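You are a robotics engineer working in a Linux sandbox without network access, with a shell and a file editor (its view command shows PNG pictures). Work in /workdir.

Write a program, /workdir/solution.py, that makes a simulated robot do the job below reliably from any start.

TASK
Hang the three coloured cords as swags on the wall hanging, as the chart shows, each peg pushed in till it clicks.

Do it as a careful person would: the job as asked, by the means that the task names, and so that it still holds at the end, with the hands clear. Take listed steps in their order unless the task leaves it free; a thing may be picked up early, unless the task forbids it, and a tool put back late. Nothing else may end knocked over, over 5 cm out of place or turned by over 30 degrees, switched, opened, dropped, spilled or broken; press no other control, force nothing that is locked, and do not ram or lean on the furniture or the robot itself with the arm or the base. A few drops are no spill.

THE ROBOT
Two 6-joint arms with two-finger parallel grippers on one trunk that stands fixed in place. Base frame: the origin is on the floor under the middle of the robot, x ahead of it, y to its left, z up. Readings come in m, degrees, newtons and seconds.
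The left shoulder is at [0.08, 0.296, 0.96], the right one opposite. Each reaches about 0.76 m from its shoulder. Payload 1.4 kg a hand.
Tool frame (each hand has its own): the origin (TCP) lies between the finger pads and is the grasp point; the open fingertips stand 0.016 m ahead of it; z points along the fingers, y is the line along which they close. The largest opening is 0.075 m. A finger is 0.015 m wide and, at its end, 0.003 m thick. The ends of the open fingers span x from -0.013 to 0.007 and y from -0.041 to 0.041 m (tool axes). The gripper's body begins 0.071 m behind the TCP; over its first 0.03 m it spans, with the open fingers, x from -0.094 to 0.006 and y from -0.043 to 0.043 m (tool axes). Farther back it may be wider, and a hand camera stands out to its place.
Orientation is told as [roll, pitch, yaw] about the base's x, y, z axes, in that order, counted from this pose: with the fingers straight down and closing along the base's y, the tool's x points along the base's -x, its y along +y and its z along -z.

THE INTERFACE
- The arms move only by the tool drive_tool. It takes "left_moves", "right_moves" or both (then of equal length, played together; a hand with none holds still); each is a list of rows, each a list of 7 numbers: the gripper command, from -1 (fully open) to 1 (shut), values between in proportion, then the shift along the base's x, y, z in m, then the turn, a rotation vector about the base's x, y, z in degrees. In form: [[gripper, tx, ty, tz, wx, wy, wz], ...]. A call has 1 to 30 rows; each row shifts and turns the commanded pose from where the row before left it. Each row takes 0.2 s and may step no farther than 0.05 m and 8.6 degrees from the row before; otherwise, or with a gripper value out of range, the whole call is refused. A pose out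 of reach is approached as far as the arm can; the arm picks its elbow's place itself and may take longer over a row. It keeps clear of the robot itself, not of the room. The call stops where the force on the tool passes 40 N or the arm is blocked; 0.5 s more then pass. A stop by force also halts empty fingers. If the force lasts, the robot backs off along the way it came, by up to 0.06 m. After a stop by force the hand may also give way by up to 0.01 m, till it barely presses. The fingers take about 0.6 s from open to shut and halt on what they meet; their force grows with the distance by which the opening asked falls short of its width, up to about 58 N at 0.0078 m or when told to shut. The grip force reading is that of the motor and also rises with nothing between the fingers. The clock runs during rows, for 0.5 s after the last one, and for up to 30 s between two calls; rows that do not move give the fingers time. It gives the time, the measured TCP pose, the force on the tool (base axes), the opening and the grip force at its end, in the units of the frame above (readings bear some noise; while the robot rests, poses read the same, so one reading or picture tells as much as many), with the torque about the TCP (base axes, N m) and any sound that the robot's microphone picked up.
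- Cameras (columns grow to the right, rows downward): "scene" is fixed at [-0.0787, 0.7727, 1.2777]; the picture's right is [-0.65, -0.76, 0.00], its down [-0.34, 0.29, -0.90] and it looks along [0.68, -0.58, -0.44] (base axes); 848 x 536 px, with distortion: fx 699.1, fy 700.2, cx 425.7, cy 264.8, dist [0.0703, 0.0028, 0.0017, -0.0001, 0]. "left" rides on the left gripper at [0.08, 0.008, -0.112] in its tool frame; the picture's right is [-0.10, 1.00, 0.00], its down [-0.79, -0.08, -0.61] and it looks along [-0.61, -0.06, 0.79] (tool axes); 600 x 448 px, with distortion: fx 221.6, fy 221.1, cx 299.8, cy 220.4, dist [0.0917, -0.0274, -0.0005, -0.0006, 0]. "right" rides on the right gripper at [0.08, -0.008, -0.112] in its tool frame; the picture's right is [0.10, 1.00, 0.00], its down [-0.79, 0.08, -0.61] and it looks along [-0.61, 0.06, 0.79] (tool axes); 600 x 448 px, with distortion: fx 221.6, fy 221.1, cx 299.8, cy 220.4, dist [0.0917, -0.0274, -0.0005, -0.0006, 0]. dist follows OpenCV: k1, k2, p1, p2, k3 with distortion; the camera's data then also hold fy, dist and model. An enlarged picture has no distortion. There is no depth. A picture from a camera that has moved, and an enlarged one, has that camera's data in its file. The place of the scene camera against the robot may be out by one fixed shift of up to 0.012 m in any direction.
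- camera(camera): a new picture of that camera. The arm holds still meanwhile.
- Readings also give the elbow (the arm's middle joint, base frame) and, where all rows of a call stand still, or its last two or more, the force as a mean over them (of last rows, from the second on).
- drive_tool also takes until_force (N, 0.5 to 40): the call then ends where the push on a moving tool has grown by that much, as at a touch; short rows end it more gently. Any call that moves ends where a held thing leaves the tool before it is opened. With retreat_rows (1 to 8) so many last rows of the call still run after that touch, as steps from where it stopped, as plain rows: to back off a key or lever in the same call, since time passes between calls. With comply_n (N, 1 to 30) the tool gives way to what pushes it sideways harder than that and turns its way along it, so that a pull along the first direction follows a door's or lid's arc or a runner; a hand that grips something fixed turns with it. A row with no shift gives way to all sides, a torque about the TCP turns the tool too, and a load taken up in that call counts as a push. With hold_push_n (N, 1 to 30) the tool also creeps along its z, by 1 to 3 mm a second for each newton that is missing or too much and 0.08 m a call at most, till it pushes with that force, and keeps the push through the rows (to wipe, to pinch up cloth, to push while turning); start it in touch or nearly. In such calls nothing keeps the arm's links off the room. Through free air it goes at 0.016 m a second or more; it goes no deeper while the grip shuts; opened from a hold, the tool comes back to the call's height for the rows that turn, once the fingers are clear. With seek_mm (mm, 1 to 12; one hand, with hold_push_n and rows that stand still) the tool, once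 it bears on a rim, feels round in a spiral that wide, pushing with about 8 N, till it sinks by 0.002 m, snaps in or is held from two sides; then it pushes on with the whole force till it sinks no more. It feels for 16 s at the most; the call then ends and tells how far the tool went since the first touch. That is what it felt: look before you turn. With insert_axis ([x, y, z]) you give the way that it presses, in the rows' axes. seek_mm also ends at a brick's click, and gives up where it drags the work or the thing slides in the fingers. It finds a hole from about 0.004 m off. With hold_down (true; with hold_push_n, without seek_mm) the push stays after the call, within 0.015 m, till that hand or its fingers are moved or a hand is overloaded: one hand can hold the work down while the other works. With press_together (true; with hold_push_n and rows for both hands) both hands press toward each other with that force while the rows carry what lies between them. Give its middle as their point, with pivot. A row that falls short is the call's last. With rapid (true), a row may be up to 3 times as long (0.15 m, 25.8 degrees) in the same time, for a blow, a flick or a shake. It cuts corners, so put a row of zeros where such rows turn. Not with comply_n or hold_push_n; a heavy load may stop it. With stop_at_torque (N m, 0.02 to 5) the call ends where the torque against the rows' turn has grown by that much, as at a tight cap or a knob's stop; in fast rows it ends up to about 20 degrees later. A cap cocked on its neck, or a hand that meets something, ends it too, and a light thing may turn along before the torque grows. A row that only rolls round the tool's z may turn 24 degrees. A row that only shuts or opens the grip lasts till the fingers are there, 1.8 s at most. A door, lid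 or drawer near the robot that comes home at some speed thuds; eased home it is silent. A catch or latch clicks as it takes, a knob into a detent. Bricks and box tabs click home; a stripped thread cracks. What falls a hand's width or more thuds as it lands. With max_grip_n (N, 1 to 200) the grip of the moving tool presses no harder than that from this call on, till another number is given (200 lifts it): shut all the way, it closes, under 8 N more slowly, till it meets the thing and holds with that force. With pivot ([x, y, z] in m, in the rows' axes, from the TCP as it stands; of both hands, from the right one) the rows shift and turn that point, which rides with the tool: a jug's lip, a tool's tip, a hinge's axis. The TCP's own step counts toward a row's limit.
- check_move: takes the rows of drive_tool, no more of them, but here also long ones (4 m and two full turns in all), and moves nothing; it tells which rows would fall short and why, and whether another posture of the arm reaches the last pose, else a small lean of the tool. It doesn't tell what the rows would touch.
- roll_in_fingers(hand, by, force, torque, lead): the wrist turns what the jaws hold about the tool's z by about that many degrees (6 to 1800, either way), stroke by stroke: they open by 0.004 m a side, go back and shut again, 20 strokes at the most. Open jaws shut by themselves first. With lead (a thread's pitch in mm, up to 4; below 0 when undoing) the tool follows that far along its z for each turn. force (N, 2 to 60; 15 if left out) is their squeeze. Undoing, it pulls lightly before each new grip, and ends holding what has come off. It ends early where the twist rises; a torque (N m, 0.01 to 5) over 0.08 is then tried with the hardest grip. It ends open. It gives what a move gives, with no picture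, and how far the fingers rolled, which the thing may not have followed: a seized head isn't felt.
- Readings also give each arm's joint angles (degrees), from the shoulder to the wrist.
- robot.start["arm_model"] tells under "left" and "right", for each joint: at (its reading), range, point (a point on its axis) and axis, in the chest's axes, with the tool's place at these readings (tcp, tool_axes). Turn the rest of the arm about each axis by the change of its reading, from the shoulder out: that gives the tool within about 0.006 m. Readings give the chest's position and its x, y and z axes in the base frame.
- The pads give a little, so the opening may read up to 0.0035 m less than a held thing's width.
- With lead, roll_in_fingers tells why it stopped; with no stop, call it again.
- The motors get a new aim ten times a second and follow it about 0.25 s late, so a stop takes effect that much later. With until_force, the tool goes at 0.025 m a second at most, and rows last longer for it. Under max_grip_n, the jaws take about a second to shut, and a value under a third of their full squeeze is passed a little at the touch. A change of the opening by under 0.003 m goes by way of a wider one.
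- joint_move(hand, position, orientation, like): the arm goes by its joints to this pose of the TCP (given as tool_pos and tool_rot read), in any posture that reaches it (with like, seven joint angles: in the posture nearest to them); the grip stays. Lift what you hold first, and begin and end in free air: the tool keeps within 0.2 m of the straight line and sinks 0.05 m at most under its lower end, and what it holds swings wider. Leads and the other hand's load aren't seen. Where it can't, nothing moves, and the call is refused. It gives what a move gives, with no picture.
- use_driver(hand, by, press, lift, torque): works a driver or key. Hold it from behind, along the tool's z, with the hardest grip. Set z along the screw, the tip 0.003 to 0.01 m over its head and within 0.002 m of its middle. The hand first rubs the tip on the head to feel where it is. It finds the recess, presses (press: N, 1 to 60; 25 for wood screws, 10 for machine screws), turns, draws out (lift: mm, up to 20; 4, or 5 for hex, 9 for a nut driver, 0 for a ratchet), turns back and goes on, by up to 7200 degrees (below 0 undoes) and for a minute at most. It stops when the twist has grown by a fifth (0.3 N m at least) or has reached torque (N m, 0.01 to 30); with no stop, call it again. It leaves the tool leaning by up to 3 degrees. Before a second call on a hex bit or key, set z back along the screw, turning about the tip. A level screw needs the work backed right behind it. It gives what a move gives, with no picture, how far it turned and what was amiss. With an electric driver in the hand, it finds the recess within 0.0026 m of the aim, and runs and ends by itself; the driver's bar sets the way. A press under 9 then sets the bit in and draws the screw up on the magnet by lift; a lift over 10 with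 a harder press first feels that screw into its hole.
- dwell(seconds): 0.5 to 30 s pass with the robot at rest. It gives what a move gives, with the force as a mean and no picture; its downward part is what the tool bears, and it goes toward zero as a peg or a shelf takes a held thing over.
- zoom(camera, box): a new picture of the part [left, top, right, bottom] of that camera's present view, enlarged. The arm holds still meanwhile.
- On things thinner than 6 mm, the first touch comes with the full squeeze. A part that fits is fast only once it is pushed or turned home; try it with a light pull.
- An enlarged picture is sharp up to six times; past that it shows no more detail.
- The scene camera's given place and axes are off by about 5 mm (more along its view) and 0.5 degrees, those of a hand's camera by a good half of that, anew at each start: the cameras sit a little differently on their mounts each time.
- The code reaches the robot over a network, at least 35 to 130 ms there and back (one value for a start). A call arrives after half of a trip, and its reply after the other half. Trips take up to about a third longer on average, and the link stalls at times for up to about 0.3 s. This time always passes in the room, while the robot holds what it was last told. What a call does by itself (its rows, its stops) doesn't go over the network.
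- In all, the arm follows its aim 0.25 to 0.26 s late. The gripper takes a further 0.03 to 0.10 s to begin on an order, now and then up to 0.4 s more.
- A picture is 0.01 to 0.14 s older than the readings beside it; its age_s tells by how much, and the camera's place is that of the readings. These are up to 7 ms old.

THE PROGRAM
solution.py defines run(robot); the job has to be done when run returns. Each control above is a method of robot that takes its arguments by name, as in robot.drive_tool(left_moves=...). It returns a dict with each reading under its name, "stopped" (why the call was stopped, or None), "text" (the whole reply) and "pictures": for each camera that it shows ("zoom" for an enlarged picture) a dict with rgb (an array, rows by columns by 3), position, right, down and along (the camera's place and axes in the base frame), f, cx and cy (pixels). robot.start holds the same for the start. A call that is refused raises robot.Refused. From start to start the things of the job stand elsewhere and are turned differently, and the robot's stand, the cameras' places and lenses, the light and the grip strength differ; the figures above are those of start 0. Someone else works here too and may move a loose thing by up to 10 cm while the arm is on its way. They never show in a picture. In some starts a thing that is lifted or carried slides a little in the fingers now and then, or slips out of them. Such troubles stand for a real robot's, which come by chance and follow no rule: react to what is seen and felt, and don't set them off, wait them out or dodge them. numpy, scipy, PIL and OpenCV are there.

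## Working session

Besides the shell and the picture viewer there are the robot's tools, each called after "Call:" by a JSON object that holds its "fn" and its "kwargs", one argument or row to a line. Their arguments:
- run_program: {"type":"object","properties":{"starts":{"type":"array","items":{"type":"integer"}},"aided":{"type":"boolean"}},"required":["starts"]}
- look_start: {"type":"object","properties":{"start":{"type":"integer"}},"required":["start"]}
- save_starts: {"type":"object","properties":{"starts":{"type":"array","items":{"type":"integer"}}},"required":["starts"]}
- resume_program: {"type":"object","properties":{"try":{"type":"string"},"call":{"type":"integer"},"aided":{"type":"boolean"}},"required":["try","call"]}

Start 0 reads:
clock: 0.0
left_tool_pos: [0.3171, 0.2352, 1.0222]
left_tool_rot: [0.0, 0.1, 0.0]
left_force: [-0.4, -0.1, -0.8]
left_ft_torque: [0.04, 0.01, 0.04]
left_gripper_width: 0.075
left_grasp_force: 0.0
left_joint angles: [12.1, 8.6, 0.0, 85.7, 85.8, 90.0, 12.1]
left_elbow: [0.1181, 0.287, 1.221]
right_tool_pos: [0.2952, -0.4124, 0.9959]
right_tool_rot: [-0.8, -0.1, -0.2]
right_force: [-0.7, -0.2, 0.5]
right_ft_torque: [0.02, -0.01, 0.02]
right_gripper_width: 0.075
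right_grasp_force: 0.0
right_joint angles: [-21.6, 6.0, 0.0, 94.7, 79.0, 90.7, -21.4]
right_elbow: [0.1039, -0.317, 1.2231]
chest position: [0.0, -0.0, 0.96]
chest axes: [[1.0, 0.0, 0.0], [0.0, 1.0, 0.0], [0.0, 0.0, 1.0]]
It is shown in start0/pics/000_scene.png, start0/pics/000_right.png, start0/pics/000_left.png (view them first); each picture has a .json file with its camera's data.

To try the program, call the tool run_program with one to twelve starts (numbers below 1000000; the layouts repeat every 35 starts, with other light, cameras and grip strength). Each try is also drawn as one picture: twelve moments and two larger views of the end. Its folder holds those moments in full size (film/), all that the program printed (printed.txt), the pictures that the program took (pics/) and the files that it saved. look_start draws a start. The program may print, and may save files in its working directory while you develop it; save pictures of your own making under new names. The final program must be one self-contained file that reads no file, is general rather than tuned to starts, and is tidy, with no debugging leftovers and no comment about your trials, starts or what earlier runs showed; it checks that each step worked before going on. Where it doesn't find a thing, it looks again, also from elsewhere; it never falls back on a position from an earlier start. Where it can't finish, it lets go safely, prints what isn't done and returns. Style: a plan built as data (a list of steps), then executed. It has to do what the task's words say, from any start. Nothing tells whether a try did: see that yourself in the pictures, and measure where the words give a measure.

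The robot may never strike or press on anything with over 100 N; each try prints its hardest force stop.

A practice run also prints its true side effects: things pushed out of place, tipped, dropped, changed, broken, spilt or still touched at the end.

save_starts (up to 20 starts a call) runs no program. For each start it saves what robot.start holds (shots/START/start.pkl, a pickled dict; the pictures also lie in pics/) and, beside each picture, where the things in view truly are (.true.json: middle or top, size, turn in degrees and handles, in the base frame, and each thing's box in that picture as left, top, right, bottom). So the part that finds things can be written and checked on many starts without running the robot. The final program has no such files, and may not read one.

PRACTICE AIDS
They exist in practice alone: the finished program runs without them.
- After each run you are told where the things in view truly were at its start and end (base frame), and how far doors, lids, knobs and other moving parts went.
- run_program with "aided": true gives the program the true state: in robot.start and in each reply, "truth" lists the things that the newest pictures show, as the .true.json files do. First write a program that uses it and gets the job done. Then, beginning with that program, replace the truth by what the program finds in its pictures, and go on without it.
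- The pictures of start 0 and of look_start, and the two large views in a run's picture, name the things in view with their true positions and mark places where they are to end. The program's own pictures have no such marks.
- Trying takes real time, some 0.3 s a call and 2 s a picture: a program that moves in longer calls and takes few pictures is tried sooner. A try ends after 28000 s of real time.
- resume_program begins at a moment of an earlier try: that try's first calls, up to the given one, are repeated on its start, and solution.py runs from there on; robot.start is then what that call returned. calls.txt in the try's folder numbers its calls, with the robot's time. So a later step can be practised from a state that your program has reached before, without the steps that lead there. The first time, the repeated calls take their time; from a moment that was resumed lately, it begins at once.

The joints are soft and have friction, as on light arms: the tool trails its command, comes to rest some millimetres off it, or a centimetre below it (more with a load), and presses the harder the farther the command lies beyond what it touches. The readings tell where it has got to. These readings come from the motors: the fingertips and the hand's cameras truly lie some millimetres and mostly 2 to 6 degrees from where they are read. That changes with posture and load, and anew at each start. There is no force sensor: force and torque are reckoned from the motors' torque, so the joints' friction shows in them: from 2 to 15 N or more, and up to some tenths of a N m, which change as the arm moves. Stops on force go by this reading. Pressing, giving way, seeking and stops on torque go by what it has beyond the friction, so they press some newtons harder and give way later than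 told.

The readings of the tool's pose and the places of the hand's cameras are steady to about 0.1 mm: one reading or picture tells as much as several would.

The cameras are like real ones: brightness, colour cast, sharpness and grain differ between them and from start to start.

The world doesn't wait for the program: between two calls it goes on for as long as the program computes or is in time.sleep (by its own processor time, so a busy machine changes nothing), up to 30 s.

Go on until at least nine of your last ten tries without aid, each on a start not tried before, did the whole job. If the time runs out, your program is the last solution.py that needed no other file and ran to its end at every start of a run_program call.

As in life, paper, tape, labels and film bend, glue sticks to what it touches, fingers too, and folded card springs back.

```bash
cd /workdir; ls -laR . | head -50; cat start0/pics/*.json
```

```text
.:
total 16
drwxr-xr-x  4 agent agent 4096 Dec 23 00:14 .
drwxr-xr-x 22 root  root  4096 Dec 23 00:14 ..
drwxr-xr-x  2 agent agent 4096 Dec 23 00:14 pics
drwxr-xr-x  3 agent agent 4096 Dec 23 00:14 start0

./pics:
total 8
drwxr-xr-x 2 agent agent 4096 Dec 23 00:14 .
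drwxr-xr-x 4 agent agent 4096 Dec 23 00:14 ..

./start0:
total 12
drwxr-xr-x 3 agent agent 4096 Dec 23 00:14 .
drwxr-xr-x 4 agent agent 4096 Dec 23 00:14 ..
drwxr-xr-x 2 agent agent 4096 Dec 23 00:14 pics

./start0/pics:
total 1400
drwxr-xr-x 2 agent agent   4096 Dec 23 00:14 .
drwxr-xr-x 3 agent agent   4096 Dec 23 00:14 ..
-rw-r--r-- 1 agent agent    278 Jan  1  1970 000_left.json
-rw-r--r-- 1 agent agent 369724 Jan  1  1970 000_left.png
-rw-r--r-- 1 agent agent    279 Jan  1  1970 000_right.json
-rw-r--r-- 1 agent agent 384630 Jan  1  1970 000_right.png
-rw-r--r-- 1 agent agent    278 Jan  1  1970 000_scene.json
-rw-r--r-- 1 agent agent 652219 Jan  1  1970 000_scene.png
{"position": [0.237, 0.2438, 1.134], "right": [0.0966, 0.9953, -0.0013], "down": [0.7874, -0.0756, 0.6117], "along": [0.6087, -0.0601, -0.7911], "f": 221.6, "cx": 299.8, "cy": 220.4, "fy": 221.1, "dist": [0.0917, -0.0274, -0.0005, -0.0006, 0], "model": "radial", "age_s": 0.052}{"position": [0.2148, -0.4187, 1.1078], "right": [-0.0945, 0.9954, -0.0158], "down": [0.786, 0.0843, 0.6125], "along": [0.6111, 0.0455, -0.7903], "f": 221.6, "cx": 299.8, "cy": 220.4, "fy": 221.1, "dist": [0.0917, -0.0274, -0.0005, -0.0006, 0], "model": "radial", "age_s": 0.025}{"position": [-0.0787, 0.7727, 1.2777], "right": [-0.6473, -0.7622, 0.0], "down": [-0.3374, 0.2865, -0.8967], "along": [0.6835, -0.5804, -0.4426], "f": 699.1, "cx": 425.7, "cy": 264.8, "fy": 700.2, "dist": [0.0703, 0.0028, 0.0017, -0.0001, 0], "model": "radial", "age_s": 0.031}
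```

View /workdir/start0/pics/000_scene.png

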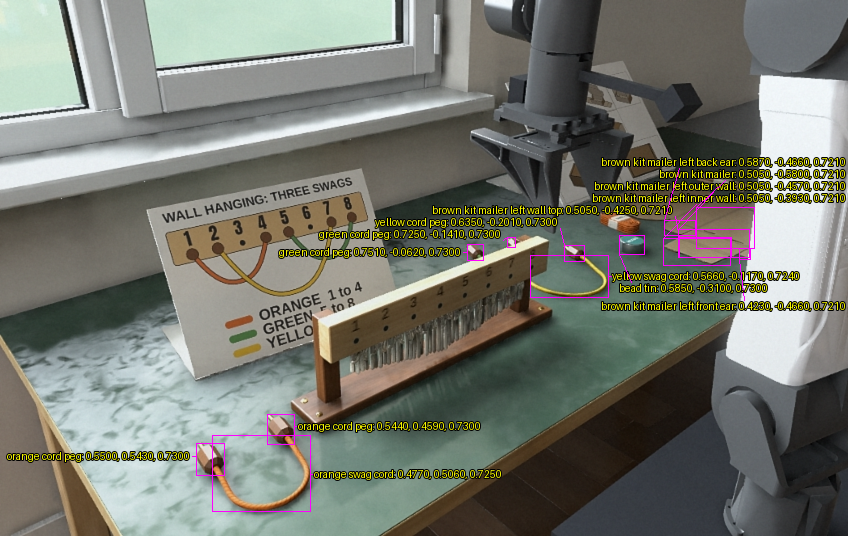

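View /workdir/start0/pics/000_left.png

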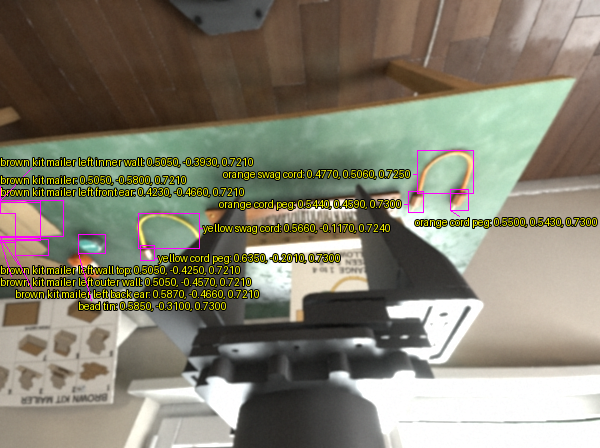

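View /workdir/start0/pics/000_right.png

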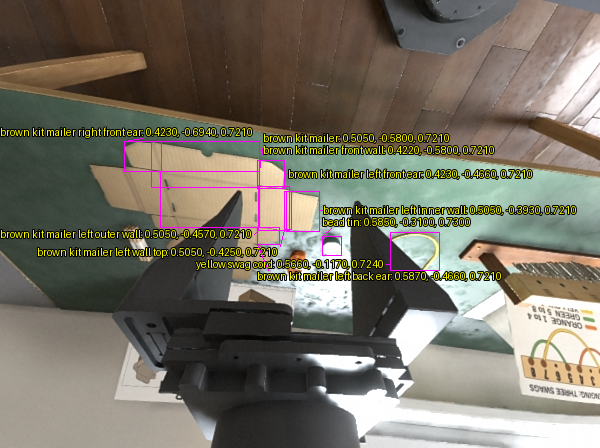

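Call:
{"fn": "save_starts", "kwargs": {
  "starts": [0,1,2,3,4,5,6,7,8,9,10,11,12,13,14,15,16,17,18,19]
}}

```text
shots/0: start.pkl, pics/000_scene.true.json, pics/000_right.true.json, pics/000_left.true.json
shots/1: start.pkl, pics/000_scene.true.json, pics/000_right.true.json, pics/000_left.true.json
shots/2: start.pkl, pics/000_scene.true.json, pics/000_right.true.json, pics/000_left.true.json
shots/3: start.pkl, pics/000_scene.true.json, pics/000_right.true.json, pics/000_left.true.json
shots/4: start.pkl, pics/000_scene.true.json, pics/000_right.true.json, pics/000_left.true.json
shots/5: start.pkl, pics/000_scene.true.json, pics/000_right.true.json, pics/000_left.true.json
shots/6: start.pkl, pics/000_scene.true.json, pics/000_right.true.json, pics/000_left.true.json
shots/7: start.pkl, pics/000_scene.true.json, pics/000_right.true.json, pics/000_left.true.json
shots/8: start.pkl, pics/000_scene.true.json, pics/000_right.true.json, pics/000_left.true.json
shots/9: start.pkl, pics/000_scene.true.json, pics/000_right.true.json, pics/000_left.true.json
shots/10: start.pkl, pics/000_scene.true.json, pics/000_right.true.json, pics/000_left.true.json
shots/11: start.pkl, pics/000_scene.true.json, pics/000_right.true.json, pics/000_left.true.json
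shots/12: start.pkl, pics/000_scene.true.json, pics/000_right.true.json, pics/000_left.true.json
shots/13: start.pkl, pics/000_scene.true.json, pics/000_right.true.json, pics/000_left.true.json
shots/14: start.pkl, pics/000_scene.true.json, pics/000_right.true.json, pics/000_left.true.json
shots/15: start.pkl, pics/000_scene.true.json, pics/000_right.true.json, pics/000_left.true.json
shots/16: start.pkl, pics/000_scene.true.json, pics/000_right.true.json, pics/000_left.true.json
shots/17: start.pkl, pics/000_scene.true.json, pics/000_right.true.json, pics/000_left.true.json
shots/18: start.pkl, pics/000_scene.true.json, pics/000_right.true.json, pics/000_left.true.json
shots/19: start.pkl, pics/000_scene.true.json, pics/000_right.true.json, pics/000_left.true.json
```

```bash
cd /workdir; ls -R shots | head -40; cat shots/0/pics/*scene.true.json; nproc; free -g; python3 -c "import cv2,scipy,numpy,sys;print(cv2.__version__,scipy.__version__,numpy.__version__,sys.version)"; pip list 2>/dev/null
```

```text
shots:
0
1
10
11
12
13
14
15
16
17
18
19
2
3
4
5
6
7
8
9

shots/0:
pics
start.pkl

shots/0/pics:
000_left.json
000_left.png
000_left.true.json
000_right.json
000_right.png
000_right.true.json
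000_scene.json
000_scene.png
000_scene.true.json

shots/1:
pics
start.pkl
{"time_s": 0.0, "things": [{"name": "orange swag cord", "centre": [0.477, 0.506, 0.725], "corners": [[0.459, 0.539, 0.723], [0.454, 0.476, 0.723], [0.521, 0.461, 0.73], [0.527, 0.544, 0.73]], "top_z": 0.73, "box": [212, 435, 310, 511]}, {"name": "orange cord peg", "centre": [0.55, 0.543, 0.73], "size": [0.021, 0.021, 0.048], "yaw": -94.0, "tilt": 90, "foot_top_z": [0.72, 0.741], "box": [196, 443, 224, 475]}, {"name": "orange cord peg", "centre": [0.544, 0.459, 0.73], "size": [0.021, 0.021, 0.048], "yaw": -94.0, "tilt": 90, "foot_top_z": [0.72, 0.741], "box": [267, 414, 294, 444]}, {"name": "green cord peg", "centre": [0.751, -0.062, 0.73], "size": [0.021, 0.021, 0.048], "yaw": -108.0, "tilt": 90, "foot_top_z": [0.72, 0.741], "box": [467, 244, 483, 260]}, {"name": "green cord peg", "centre": [0.725, -0.141, 0.73], "size": [0.021, 0.021, 0.048], "yaw": -109.0, "tilt": 90, "foot_top_z": [0.72, 0.741], "box": [507, 237, 515, 247]}, {"name": "yellow swag cord", "centre": [0.566, -0.117, 0.724], "corners": [[0.554, -0.065, 0.723], [0.529, -0.156, 0.723], [0.613, -0.196, 0.73], [0.648, -0.067, 0.73]], "top_z": 0.73, "box": [530, 255, 608, 297]}, {"name": "yellow cord peg", "centre": [0.635, -0.201, 0.73], "size": [0.021, 0.021, 0.048], "yaw": -103.0, "tilt": 90, "foot_top_z": [0.72, 0.741], "box": [564, 245, 584, 261]}, {"name": "brown kit mailer left front ear", "centre": [0.423, -0.466, 0.721], "handles": [[0.427, -0.448, 0.721]], "moves": "turns", "axis": [1.0, 0.0, 0.0], "pivot": [0.421, -0.49, 0.721], "now": -0.0, "shut_open": [90.0, 0.0], "box": [739, 248, 750, 259]}, {"name": "brown kit mailer front wall", "centre": [0.422, -0.58, 0.721], "moves": "turns", "axis": [0.0, 1.0, 0.0], "pivot": [0.451,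 -0.58, 0.721], "now": 0.0, "shut_open": [90.0, 0.0]}, {"name": "brown kit mailer left wall top", "centre": [0.505, -0.425, 0.721], "moves": "turns", "axis": [1.0, 0.0, 0.0], "pivot": [0.505, -0.429, 0.721], "now": 0.0, "shut_open": [90.0, 0.0], "box": [679, 237, 731, 257]}, {"name": "brown kit mailer left inner wall", "centre": [0.505, -0.393, 0.721], "handles": [[0.505, -0.373, 0.721]], "moves": "turns", "axis": [1.0, 0.0, 0.0], "pivot": [0.505, -0.422, 0.721], "now": 0.0, "shut_open": [90.0, 0.0], "box": [663, 238, 730, 265]}, {"name": "brown kit mailer left outer wall", "centre": [0.505, -0.457, 0.721], "moves": "turns", "axis": [1.0, 0.0, 0.0], "pivot": [0.505, -0.487, 0.721], "now": -0.0, "shut_open": [90.0, 0.0], "box": [678, 229, 749, 257]}, {"name": "brown kit mailer", "centre": [0.505, -0.58, 0.721], "size": [0.186, 0.108, 0.003], "yaw": -90.0, "tilt": 0, "foot_top_z": [0.72, 0.723], "box": [696, 207, 754, 248]}, {"name": "brown kit mailer left back ear", "centre": [0.587, -0.466, 0.721], "handles": [[0.583, -0.448, 0.721]], "moves": "turns", "axis": [1.0, 0.0, 0.0], "pivot": [0.589, -0.49, 0.721], "now": 0.0, "shut_open": [90.0, 0.0], "box": [664, 220, 695, 235]}, {"name": "bead tin", "centre": [0.585, -0.31, 0.73], "size": [0.044, 0.044, 0.02], "yaw": -90.0, "tilt": 0, "foot_top_z": [0.72, 0.74], "box": [619, 235, 644, 254]}, {"name": "brown kit mailer right front ear", "centre": [0.423, -0.694, 0.721], "handles": [[0.427, -0.712, 0.721]], "moves": "turns", "axis": [-1.0, 0.0, 0.0], "pivot": [0.421, -0.67, 0.721], "now": -0.0, "shut_open": [90.0, 0.0]}]}2
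               total        used        free      shared  buff/cache   available
Mem:               3           0           3           0           0           3
Swap:              0           0           0
4.12.0 1.16.1 2.3.5 3.13.15 (main, Aug  5 2026, 12:25:43) [GCC 15.3.0]
```

Call:
{"fn": "save_starts", "kwargs": {
  "starts": [20,21,22,23,24,25,26,27,28,29,30,31,32,33,34]
}}

```text
shots/20: start.pkl, pics/000_scene.true.json, pics/000_right.true.json, pics/000_left.true.json
shots/21: start.pkl, pics/000_scene.true.json, pics/000_right.true.json, pics/000_left.true.json
shots/22: start.pkl, pics/000_scene.true.json, pics/000_right.true.json, pics/000_left.true.json
shots/23: start.pkl, pics/000_scene.true.json, pics/000_right.true.json, pics/000_left.true.json
shots/24: start.pkl, pics/000_scene.true.json, pics/000_right.true.json, pics/000_left.true.json
shots/25: start.pkl, pics/000_scene.true.json, pics/000_right.true.json, pics/000_left.true.json
shots/26: start.pkl, pics/000_scene.true.json, pics/000_right.true.json, pics/000_left.true.json
shots/27: start.pkl, pics/000_scene.true.json, pics/000_right.true.json, pics/000_left.true.json
shots/28: start.pkl, pics/000_scene.true.json, pics/000_right.true.json, pics/000_left.true.json
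shots/29: start.pkl, pics/000_scene.true.json, pics/000_right.true.json, pics/000_left.true.json
shots/30: start.pkl, pics/000_scene.true.json, pics/000_right.true.json, pics/000_left.true.json
shots/31: start.pkl, pics/000_scene.true.json, pics/000_right.true.json, pics/000_left.true.json
shots/32: start.pkl, pics/000_scene.true.json, pics/000_right.true.json, pics/000_left.true.json
shots/33: start.pkl, pics/000_scene.true.json, pics/000_right.true.json, pics/000_left.true.json
shots/34: start.pkl, pics/000_scene.true.json, pics/000_right.true.json, pics/000_left.true.json
```

```bash
cd /workdir; python3 -c "
import pickle,numpy as np
s=pickle.load(open('shots/0/start.pkl','rb'))
for k,v in s.items():
    if k=='pictures':
        for c,p in v.items(): print(c,{a:(b if a!='rgb' else b.shape) for a,b in p.items()})
    else: print(k,repr(v))
"
mkdir -p v; cat > mont.py <<'E'
import cv2,numpy as np,sys
def mont(ims,cols,out,scale=1.0,labels=None):
    ims=[cv2.resize(i,None,fx=scale,fy=scale,interpolation=cv2.INTER_AREA) if scale!=1 else i.copy() for i in ims]
    h=max(i.shape[0] for i in ims); w=max(i.shape[1] for i in ims)
    rows=(len(ims)+cols-1)//cols
    M=np.zeros((rows*h,cols*w,3),np.uint8)
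    for k,i in enumerate(ims):
        if i.ndim==2: i=cv2.cvtColor(i,cv2.COLOR_GRAY2BGR)
        if labels: cv2.putText(i,str(labels[k]),(4,16),0,0.55,(0,0,255),2)
        M[k//cols*h:k//cols*h+i.shape[0],k%cols*w:k%cols*w+i.shape[1]]=i
    cv2.imwrite(out,M)
if __name__=='__main__':
    out,cols,scale=sys.argv[1],int(sys.argv[2]),float(sys.argv[3])
    fs=sys.argv[4:]
    mont([cv2.imread(f) for f in fs],cols,out,scale,[f.split('/')[-1][:-4] if 'shots' not in f else f.split('/')[1] for f in fs])
E
python3 mont.py v/a.png 3 0.75 shots/{0,1,2,3,4,5,6,7,8}/pics/000_scene.png
```

```text
stopped None
text 'clock: 0.0\nleft_tool_pos: [0.3171, 0.2352, 1.0222]\nleft_tool_rot: [0.0, 0.1, 0.0]\nleft_force: [-0.4, -0.1, -0.8]\nleft_ft_torque: [0.04, 0.01, 0.04]\nleft_gripper_width: 0.075\nleft_grasp_force: 0.0\nleft_joint angles: [12.1, 8.6, 0.0, 85.7, 85.8, 90.0, 12.1]\nleft_elbow: [0.1181, 0.287, 1.221]\nright_tool_pos: [0.2952, -0.4124, 0.9959]\nright_tool_rot: [-0.8, -0.1, -0.2]\nright_force: [-0.7, -0.2, 0.5]\nright_ft_torque: [0.02, -0.01, 0.02]\nright_gripper_width: 0.075\nright_grasp_force: 0.0\nright_joint angles: [-21.6, 6.0, 0.0, 94.7, 79.0, 90.7, -21.4]\nright_elbow: [0.1039, -0.317, 1.2231]\nchest position: [0.0, -0.0, 0.96]\nchest axes: [[1.0, 0.0, 0.0], [0.0, 1.0, 0.0], [0.0, 0.0, 1.0]]'
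clock 0.0
left_tool_pos [0.3171, 0.2352, 1.0222]
left_tool_rot [0.0, 0.1, 0.0]
left_force [-0.4, -0.1, -0.8]
left_ft_torque [0.04, 0.01, 0.04]
left_gripper_width 0.075
left_grasp_force 0.0
left_joint angles [12.1, 8.6, 0.0, 85.7, 85.8, 90.0, 12.1]
left_elbow [0.1181, 0.287, 1.221]
right_tool_pos [0.2952, -0.4124, 0.9959]
right_tool_rot [-0.8, -0.1, -0.2]
right_force [-0.7, -0.2, 0.5]
right_ft_torque [0.02, -0.01, 0.02]
right_gripper_width 0.075
right_grasp_force 0.0
right_joint angles [-21.6, 6.0, 0.0, 94.7, 79.0, 90.7, -21.4]
right_elbow [0.1039, -0.317, 1.2231]
chest position [0.0, -0.0, 0.96]
chest axes [[1.0, 0.0, 0.0], [0.0, 1.0, 0.0], [0.0, 0.0, 1.0]]
scene {'position': array([-0.0787,  0.7727,  1.2777]), 'right': array([-0.6473, -0.7622,  0.    ]), 'down': array([-0.3374,  0.2865, -0.8967]), 'along': array([ 0.6835, -0.5804, -0.4426]), 'f': 699.1, 'cx': 425.7, 'cy': 264.8, 'fy': 700.2, 'dist': array([ 0.0703,  0.0028,  0.0017, -0.0001,  0.    ]), 'model': 'radial', 'age_s': 0.031, 'rgb': (536, 848, 3)}
right {'position': array([ 0.2148, -0.4187,  1.1078]), 'right': array([-0.0945,  0.9954, -0.0158]), 'down': array([0.786 , 0.0843, 0.6125]), 'along': array([ 0.6111,  0.0455, -0.7903]), 'f': 221.6, 'cx': 299.8, 'cy': 220.4, 'fy': 221.1, 'dist': array([ 0.0917, -0.0274, -0.0005, -0.0006,  0.    ]), 'model': 'radial', 'age_s': 0.025, 'rgb': (448, 600, 3)}
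left {'position': array([0.237 , 0.2438, 1.134 ]), 'right': array([ 0.0966,  0.9953, -0.0013]), 'down': array([ 0.7874, -0.0756,  0.6117]), 'along': array([ 0.6087, -0.0601, -0.7911]), 'f': 221.6, 'cx': 299.8, 'cy': 220.4, 'fy': 221.1, 'dist': array([ 0.0917, -0.0274, -0.0005, -0.0006,  0.    ]), 'model': 'radial', 'age_s': 0.052, 'rgb': (448, 600, 3)}
arm_model {'left': {'at': [12.14, 8.58, 0.0, 85.65, 85.83, 90.03, 12.14], 'range': [[-148.0, 173.0], [-88.0, 118.0], [0.0, 0.0], [2.0, 175.0], [-88.0, 88.0], [2.0, 178.0], [-118.0, 118.0]], 'point': [[0.06, 0.3, -0.0409], [0.0795, 0.2958, 0.0], [0.0795, 0.2958, 0.0], [0.1181, 0.2875, 0.261], [0.3612, 0.2352, 0.3028], [0.3998, 0.2269, 0.2288], [0.3611, 0.2352, 0.1935]], 'axis': [[0.0, 0.0, -1.0], [0.2104, 0.9776, 0.0], [0.0, 0.0, 0.0], [0.2104, 0.9776, 0.0], [0.2104, 0.9776, 0.0], [0.9776, -0.2104, -0.001], [0.0009, -0.0008, 1.0]], 'slides': [False, False, False, False, False, False, False], 'tcp': [0.317, 0.2353, 0.0625], 'tool_axes': [[-1.0, 0.0001, 0.0009], [0.0001, 1.0, 0.0008], [-0.0009, 0.0008, -1.0]]}, 'right': {'at': [-21.6, 5.98, 0.0, 94.65, 78.98, 90.69, -21.38], 'range': [[-148.0, 173.0], [-88.0, 118.0], [0.0, 0.0], [2.0, 175.0], [-88.0, 88.0], [2.0, 178.0], [-118.0, 118.0]], 'point': [[0.06, -0.3, -0.0409], [0.0786, -0.3073, 0.0], [0.0786, -0.3073, 0.0], [0.1042, -0.3175, 0.2626], [0.3384, -0.4102, 0.2763], [0.3755, -0.4249, 0.2026], [0.3389, -0.4109, 0.167]], 'axis': [[0.0, 0.0, 1.0], [0.3681, 0.9298, 0.0], [0.0, 0.0, 0.0], [0.3681, 0.9298, 0.0], [0.3681, 0.9298, 0.0], [-0.9298, 0.3681, -0.0067], [0.0018, -0.0136, -0.9999]], 'slides': [False, False, False, False, False, False, False], 'tcp': [0.2951, -0.4125, 0.036], 'tool_axes': [[-1.0, 0.0038, -0.0019], [0.0038, 0.9999, -0.0136], [0.0018, -0.0136, -0.9999]]}}
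```

View /workdir/v/a.png

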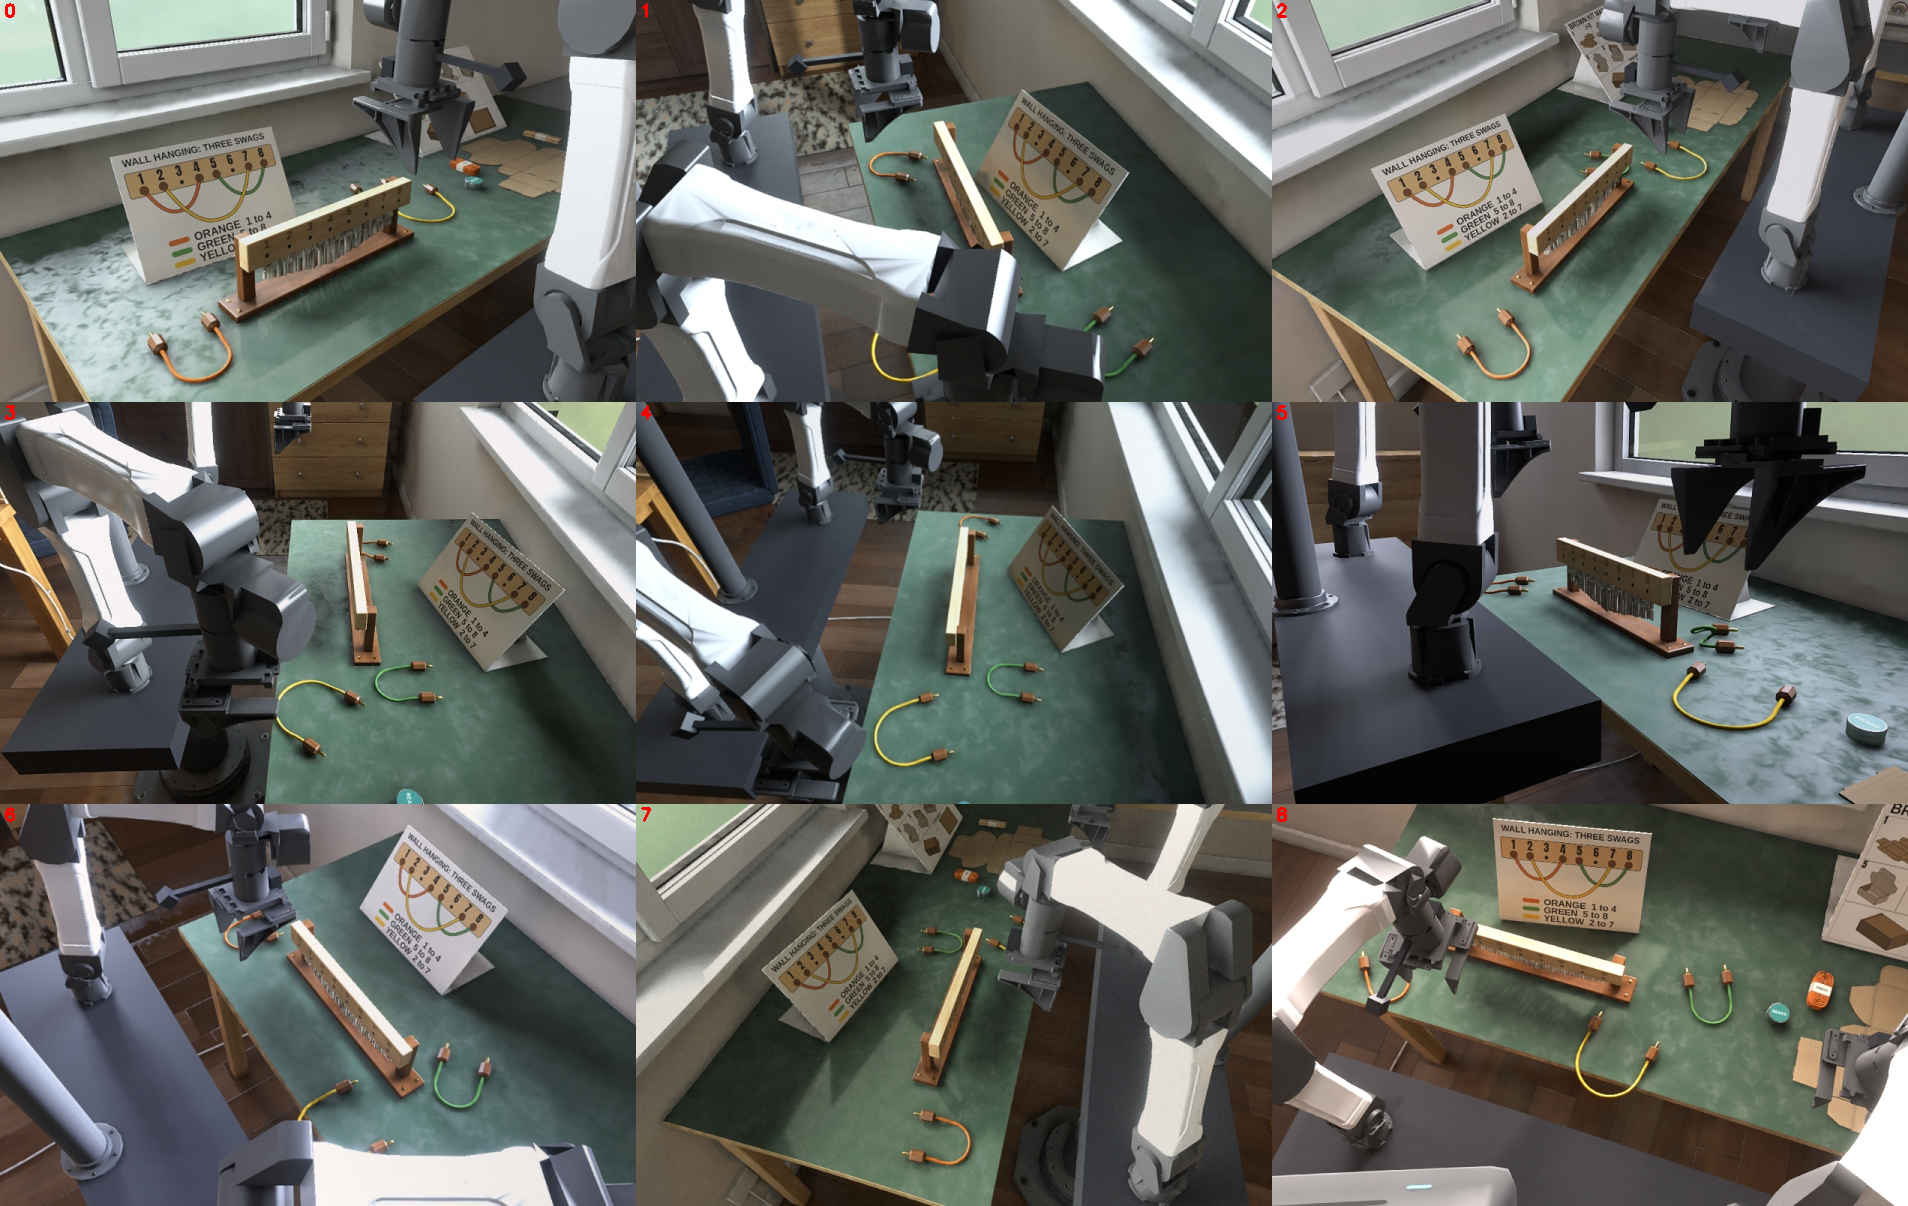

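```bash
cd /workdir; python3 mont.py v/a.png 3 0.75 shots/{9,10,11,12,13,14,15,16,17}/pics/000_scene.png;python3 mont.py v/b.png 4 0.56 shots/{18,19,20,21,22,23,24,25,26,27,28,29,30,31,32,33,34}/pics/000_scene.png
python3 -c "
import json,pickle
names=set()
for s in range(35):
    T={}
    for c in ['scene','left','right']:
        for t in json.load(open(f'shots/{s}/pics/000_{c}.true.json'))['things']:
            names.add(t['name'])
            T[(t['name'],tuple(t.get('centre',t.get('top',[]))))]=t
    st=pickle.load(open(f'shots/{s}/start.pkl','rb'))
    print(s,st['chest position'],' '.join('%s(%.3f,%.3f,%d)'%(k[0][0],k[1][0],k[1][1],t.get('yaw',0)+90) for k,t in sorted(T.items()) if 'peg' in k[0] or 'tin' in k[0]), set(k[1][2] for k in T if 'peg' in k[0]))
print(names)
"
```

```text
0 [0.0, -0.0, 0.96] b(0.585,-0.310,0) g(0.725,-0.141,-19) g(0.751,-0.062,-18) o(0.544,0.459,-4) o(0.550,0.543,-4) y(0.635,-0.201,-13) {0.73}
1 [-0.0001, -0.0001, 0.96] b(0.535,-0.410,0) g(0.646,-0.188,23) g(0.679,-0.265,23) o(0.389,0.279,-35) o(0.437,0.348,-35) y(0.361,-0.068,4) y(0.370,-0.204,4) {0.73}
2 [0.0001, 0.0, 0.9599] g(0.594,0.067,25) g(0.629,-0.009,25) o(0.475,0.549,-15) o(0.497,0.630,-15) y(0.460,-0.181,-5) y(0.472,-0.045,-5) {0.73}
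3 [-0.0001, 0.0001, 0.9599] b(0.535,-0.460,0) g(0.612,-0.163,2) g(0.615,-0.247,2) o(0.574,0.253,-12) o(0.592,0.335,-12) y(0.379,-0.361,-37) y(0.461,-0.252,-37) {0.73}
4 [0.0, -0.0001, 0.9599] b(0.535,-0.410,0) g(0.668,-0.154,-7) g(0.677,-0.071,-7) o(0.528,0.421,-27) o(0.566,0.496,-27) y(0.434,-0.173,20) y(0.481,-0.301,20) {0.73}
5 [0.0, 0.0002, 0.96] b(0.535,-0.460,0) g(0.577,-0.184,-38) g(0.629,-0.118,-38) o(0.395,0.312,-35) o(0.444,0.381,-35) y(0.471,-0.225,24) y(0.526,-0.349,24) {0.73}
6 [0.0, -0.0, 0.96] b(0.535,-0.460,0) g(0.603,-0.123,34) g(0.649,-0.193,34) o(0.472,0.342,-6) o(0.482,0.425,-6) y(0.375,-0.211,-7) y(0.392,-0.076,-7) {0.73}
7 [-0.0, 0.0002, 0.96] b(0.535,-0.560,0) g(0.632,-0.237,13) g(0.650,-0.319,13) o(0.463,0.333,5) o(0.470,0.249,5) y(0.402,-0.453,-21) y(0.450,-0.326,-21) {0.73}
8 [-0.0001, 0.0001, 0.96] b(0.535,-0.360,0) g(0.559,-0.160,22) g(0.591,-0.238,22) o(0.384,0.530,34) o(0.431,0.460,34) y(0.376,-0.131,-12) y(0.404,0.002,-12) {0.73}
9 [0.0001, -0.0, 0.96] g(0.616,-0.329,-6) g(0.625,-0.246,-6) o(0.597,0.159,-20) o(0.627,0.238,-20) y(0.370,-0.320,35) y(0.448,-0.432,35) {0.73}
10 [0.0001, 0.0001, 0.96] g(0.569,0.291,78) g(0.651,0.273,78) o(0.094,0.700,81) o(0.177,0.687,81) y(0.472,0.213,73) y(0.602,0.173,73) {0.73}
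11 [-0.0, 0.0001, 0.9599] b(0.585,-0.410,0) g(0.700,-0.102,4) g(0.705,-0.185,4) o(0.467,0.477,14) o(0.487,0.395,14) y(0.432,-0.155,6) y(0.447,-0.290,6) {0.73}
12 [-0.0, -0.0, 0.96] b(0.535,-0.360,0) g(0.600,-0.129,-1) g(0.601,-0.045,-1) o(0.411,0.493,23) o(0.444,0.415,23) y(0.422,-0.092,2) y(0.426,-0.228,2) {0.73}
13 [0.0, -0.0, 0.96] b(0.535,-0.410,0) g(0.648,-0.229,-23) g(0.681,-0.151,-23) o(0.535,0.380,-10) o(0.550,0.462,-10) y(0.411,-0.279,-11) y(0.437,-0.145,-11) {0.73}
14 [-0.0001, -0.0001, 0.9601] b(0.535,-0.310,0) g(0.622,-0.140,-7) g(0.632,-0.057,-7) o(0.461,0.525,-18) o(0.487,0.605,-18) y(0.345,0.052,20) y(0.392,-0.076,20) {0.73}
15 [0.0, 0.0, 0.9598] b(0.535,-0.560,0) o(0.577,0.324,10) o(0.591,0.241,10) y(0.488,-0.338,16) y(0.526,-0.468,16) {0.73}
16 [-0.0001, -0.0002, 0.96] b(0.535,-0.310,0) g(0.576,-0.167,-21) g(0.606,-0.089,-21) o(0.381,0.563,21) o(0.411,0.485,21) y(0.420,-0.219,-28) y(0.483,-0.099,-28) {0.73}
17 [-0.0001, -0.0001, 0.9601] b(0.535,-0.560,0) g(0.604,-0.241,7) g(0.614,-0.325,7) o(0.440,0.314,26) o(0.477,0.238,26) y(0.489,-0.313,1) y(0.492,-0.449,1) {0.73}
18 [0.0001, -0.0002, 0.96] b(0.535,-0.360,0) g(0.655,-0.163,-8) g(0.667,-0.080,-8) o(0.420,0.538,34) o(0.468,0.468,34) y(0.384,-0.119,21) y(0.432,-0.246,21) {0.73}
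19 [0.0, 0.0, 0.9598] g(0.575,-0.176,-32) g(0.619,-0.105,-32) o(0.405,0.501,9) o(0.419,0.418,9) y(0.496,-0.095,6) y(0.511,-0.231,6) {0.73}
20 [-0.0, -0.0002, 0.9599] b(0.585,-0.360,0) g(0.614,-0.127,28) g(0.654,-0.201,28) o(0.583,0.521,10) o(0.597,0.438,10) y(0.505,-0.282,-3) y(0.513,-0.146,-3) {0.73}
21 [0.0, 0.0, 0.9601] b(0.535,-0.460,0) g(0.719,-0.246,-4) o(0.421,0.240,-9) o(0.434,0.323,-9) y(0.571,-0.120,7) y(0.588,-0.255,7) {0.73}
22 [-0.0002, 0.0001, 0.9601] b(0.535,-0.360,0) g(0.641,-0.187,-7) g(0.651,-0.104,-7) o(0.489,0.420,-37) o(0.539,0.487,-37) y(0.406,-0.237,-28) y(0.469,-0.116,-28) {0.73}
23 [-0.0002, -0.0001, 0.9601] b(0.535,-0.560,0) g(0.658,-0.402,-20) g(0.687,-0.323,-20) o(0.585,0.326,10) o(0.600,0.244,10) y(0.495,-0.305,-36) {0.73}
24 [0.0, 0.0001, 0.9598] b(0.585,-0.360,0) g(0.656,-0.226,-6) o(0.499,0.544,25) o(0.535,0.468,25) y(0.479,-0.225,-11) y(0.506,-0.092,-11) {0.73}
25 [0.0001, 0.0001, 0.9601] b(0.535,-0.560,0) g(0.554,-0.331,14) g(0.574,-0.413,14) o(0.483,0.330,14) o(0.504,0.249,14) y(0.341,-0.239,13) y(0.371,-0.372,13) {0.73}
26 [0.0001, 0.0001, 0.9599] b(0.535,-0.360,0) g(0.613,-0.117,36) g(0.663,-0.185,36) o(0.624,0.526,5) o(0.632,0.442,5) y(0.416,-0.234,-37) y(0.498,-0.125,-37) {0.73}
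27 [-0.0, -0.0, 0.96] b(0.585,-0.360,0) g(0.718,0.029,8) g(0.730,-0.054,8) o(0.493,0.543,14) o(0.514,0.462,14) y(0.500,-0.267,-12) y(0.528,-0.134,-12) {0.73}
28 [-0.0, 0.0, 0.96] g(0.757,-0.255,-3) g(0.762,-0.171,-3) o(0.626,0.324,1) o(0.628,0.240,1) y(0.363,-0.418,-21) y(0.411,-0.291,-21) {0.73}
29 [-0.0001, -0.0, 0.96] b(0.535,-0.410,0) g(0.664,-0.243,-23) g(0.697,-0.165,-23) o(0.603,0.334,-9) o(0.616,0.417,-9) y(0.374,-0.120,27) y(0.436,-0.241,27) {0.73}
30 [0.0, 0.0001, 0.9602] g(0.653,-0.227,31) g(0.696,-0.299,31) o(0.431,0.235,-19) o(0.458,0.315,-19) y(0.345,-0.256,19) y(0.388,-0.385,19) {0.73}
31 [0.0001, 0.0, 0.9601] b(0.585,-0.310,0) g(0.632,-0.127,-14) o(0.474,0.360,-2) o(0.477,0.444,-2) y(0.442,-0.017,35) y(0.520,-0.128,35) {0.73}
32 [0.0001, 0.0001, 0.9599] b(0.535,-0.460,0) g(0.587,-0.287,-9) g(0.601,-0.204,-9) o(0.383,0.356,-24) o(0.417,0.433,-24) y(0.374,-0.148,31) y(0.444,-0.265,31) {0.73}
33 [0.0002, 0.0001, 0.9599] b(0.535,-0.560,0) g(0.721,-0.268,16) g(0.744,-0.348,16) o(0.570,0.273,13) o(0.589,0.191,11) y(0.566,-0.206,2) y(0.570,-0.342,2) {0.73}
34 [-0.0001, -0.0, 0.9599] b(0.535,-0.460,0) g(0.760,-0.216,21) o(0.535,0.335,-21) o(0.565,0.413,-21) y(0.398,-0.168,7) y(0.414,-0.303,7) {0.73}
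{'brown kit mailer left inner wall', 'brown kit mailer front wall', 'brown kit mailer left outer wall', 'orange swag cord', 'brown kit mailer left wall top', 'brown kit mailer', 'green swag cord', 'brown kit mailer right front ear', 'orange cord peg', 'brown kit mailer left front ear', 'brown kit mailer left back ear', 'bead tin', 'yellow swag cord', 'yellow cord peg', 'cord hank', 'green cord peg'}
```

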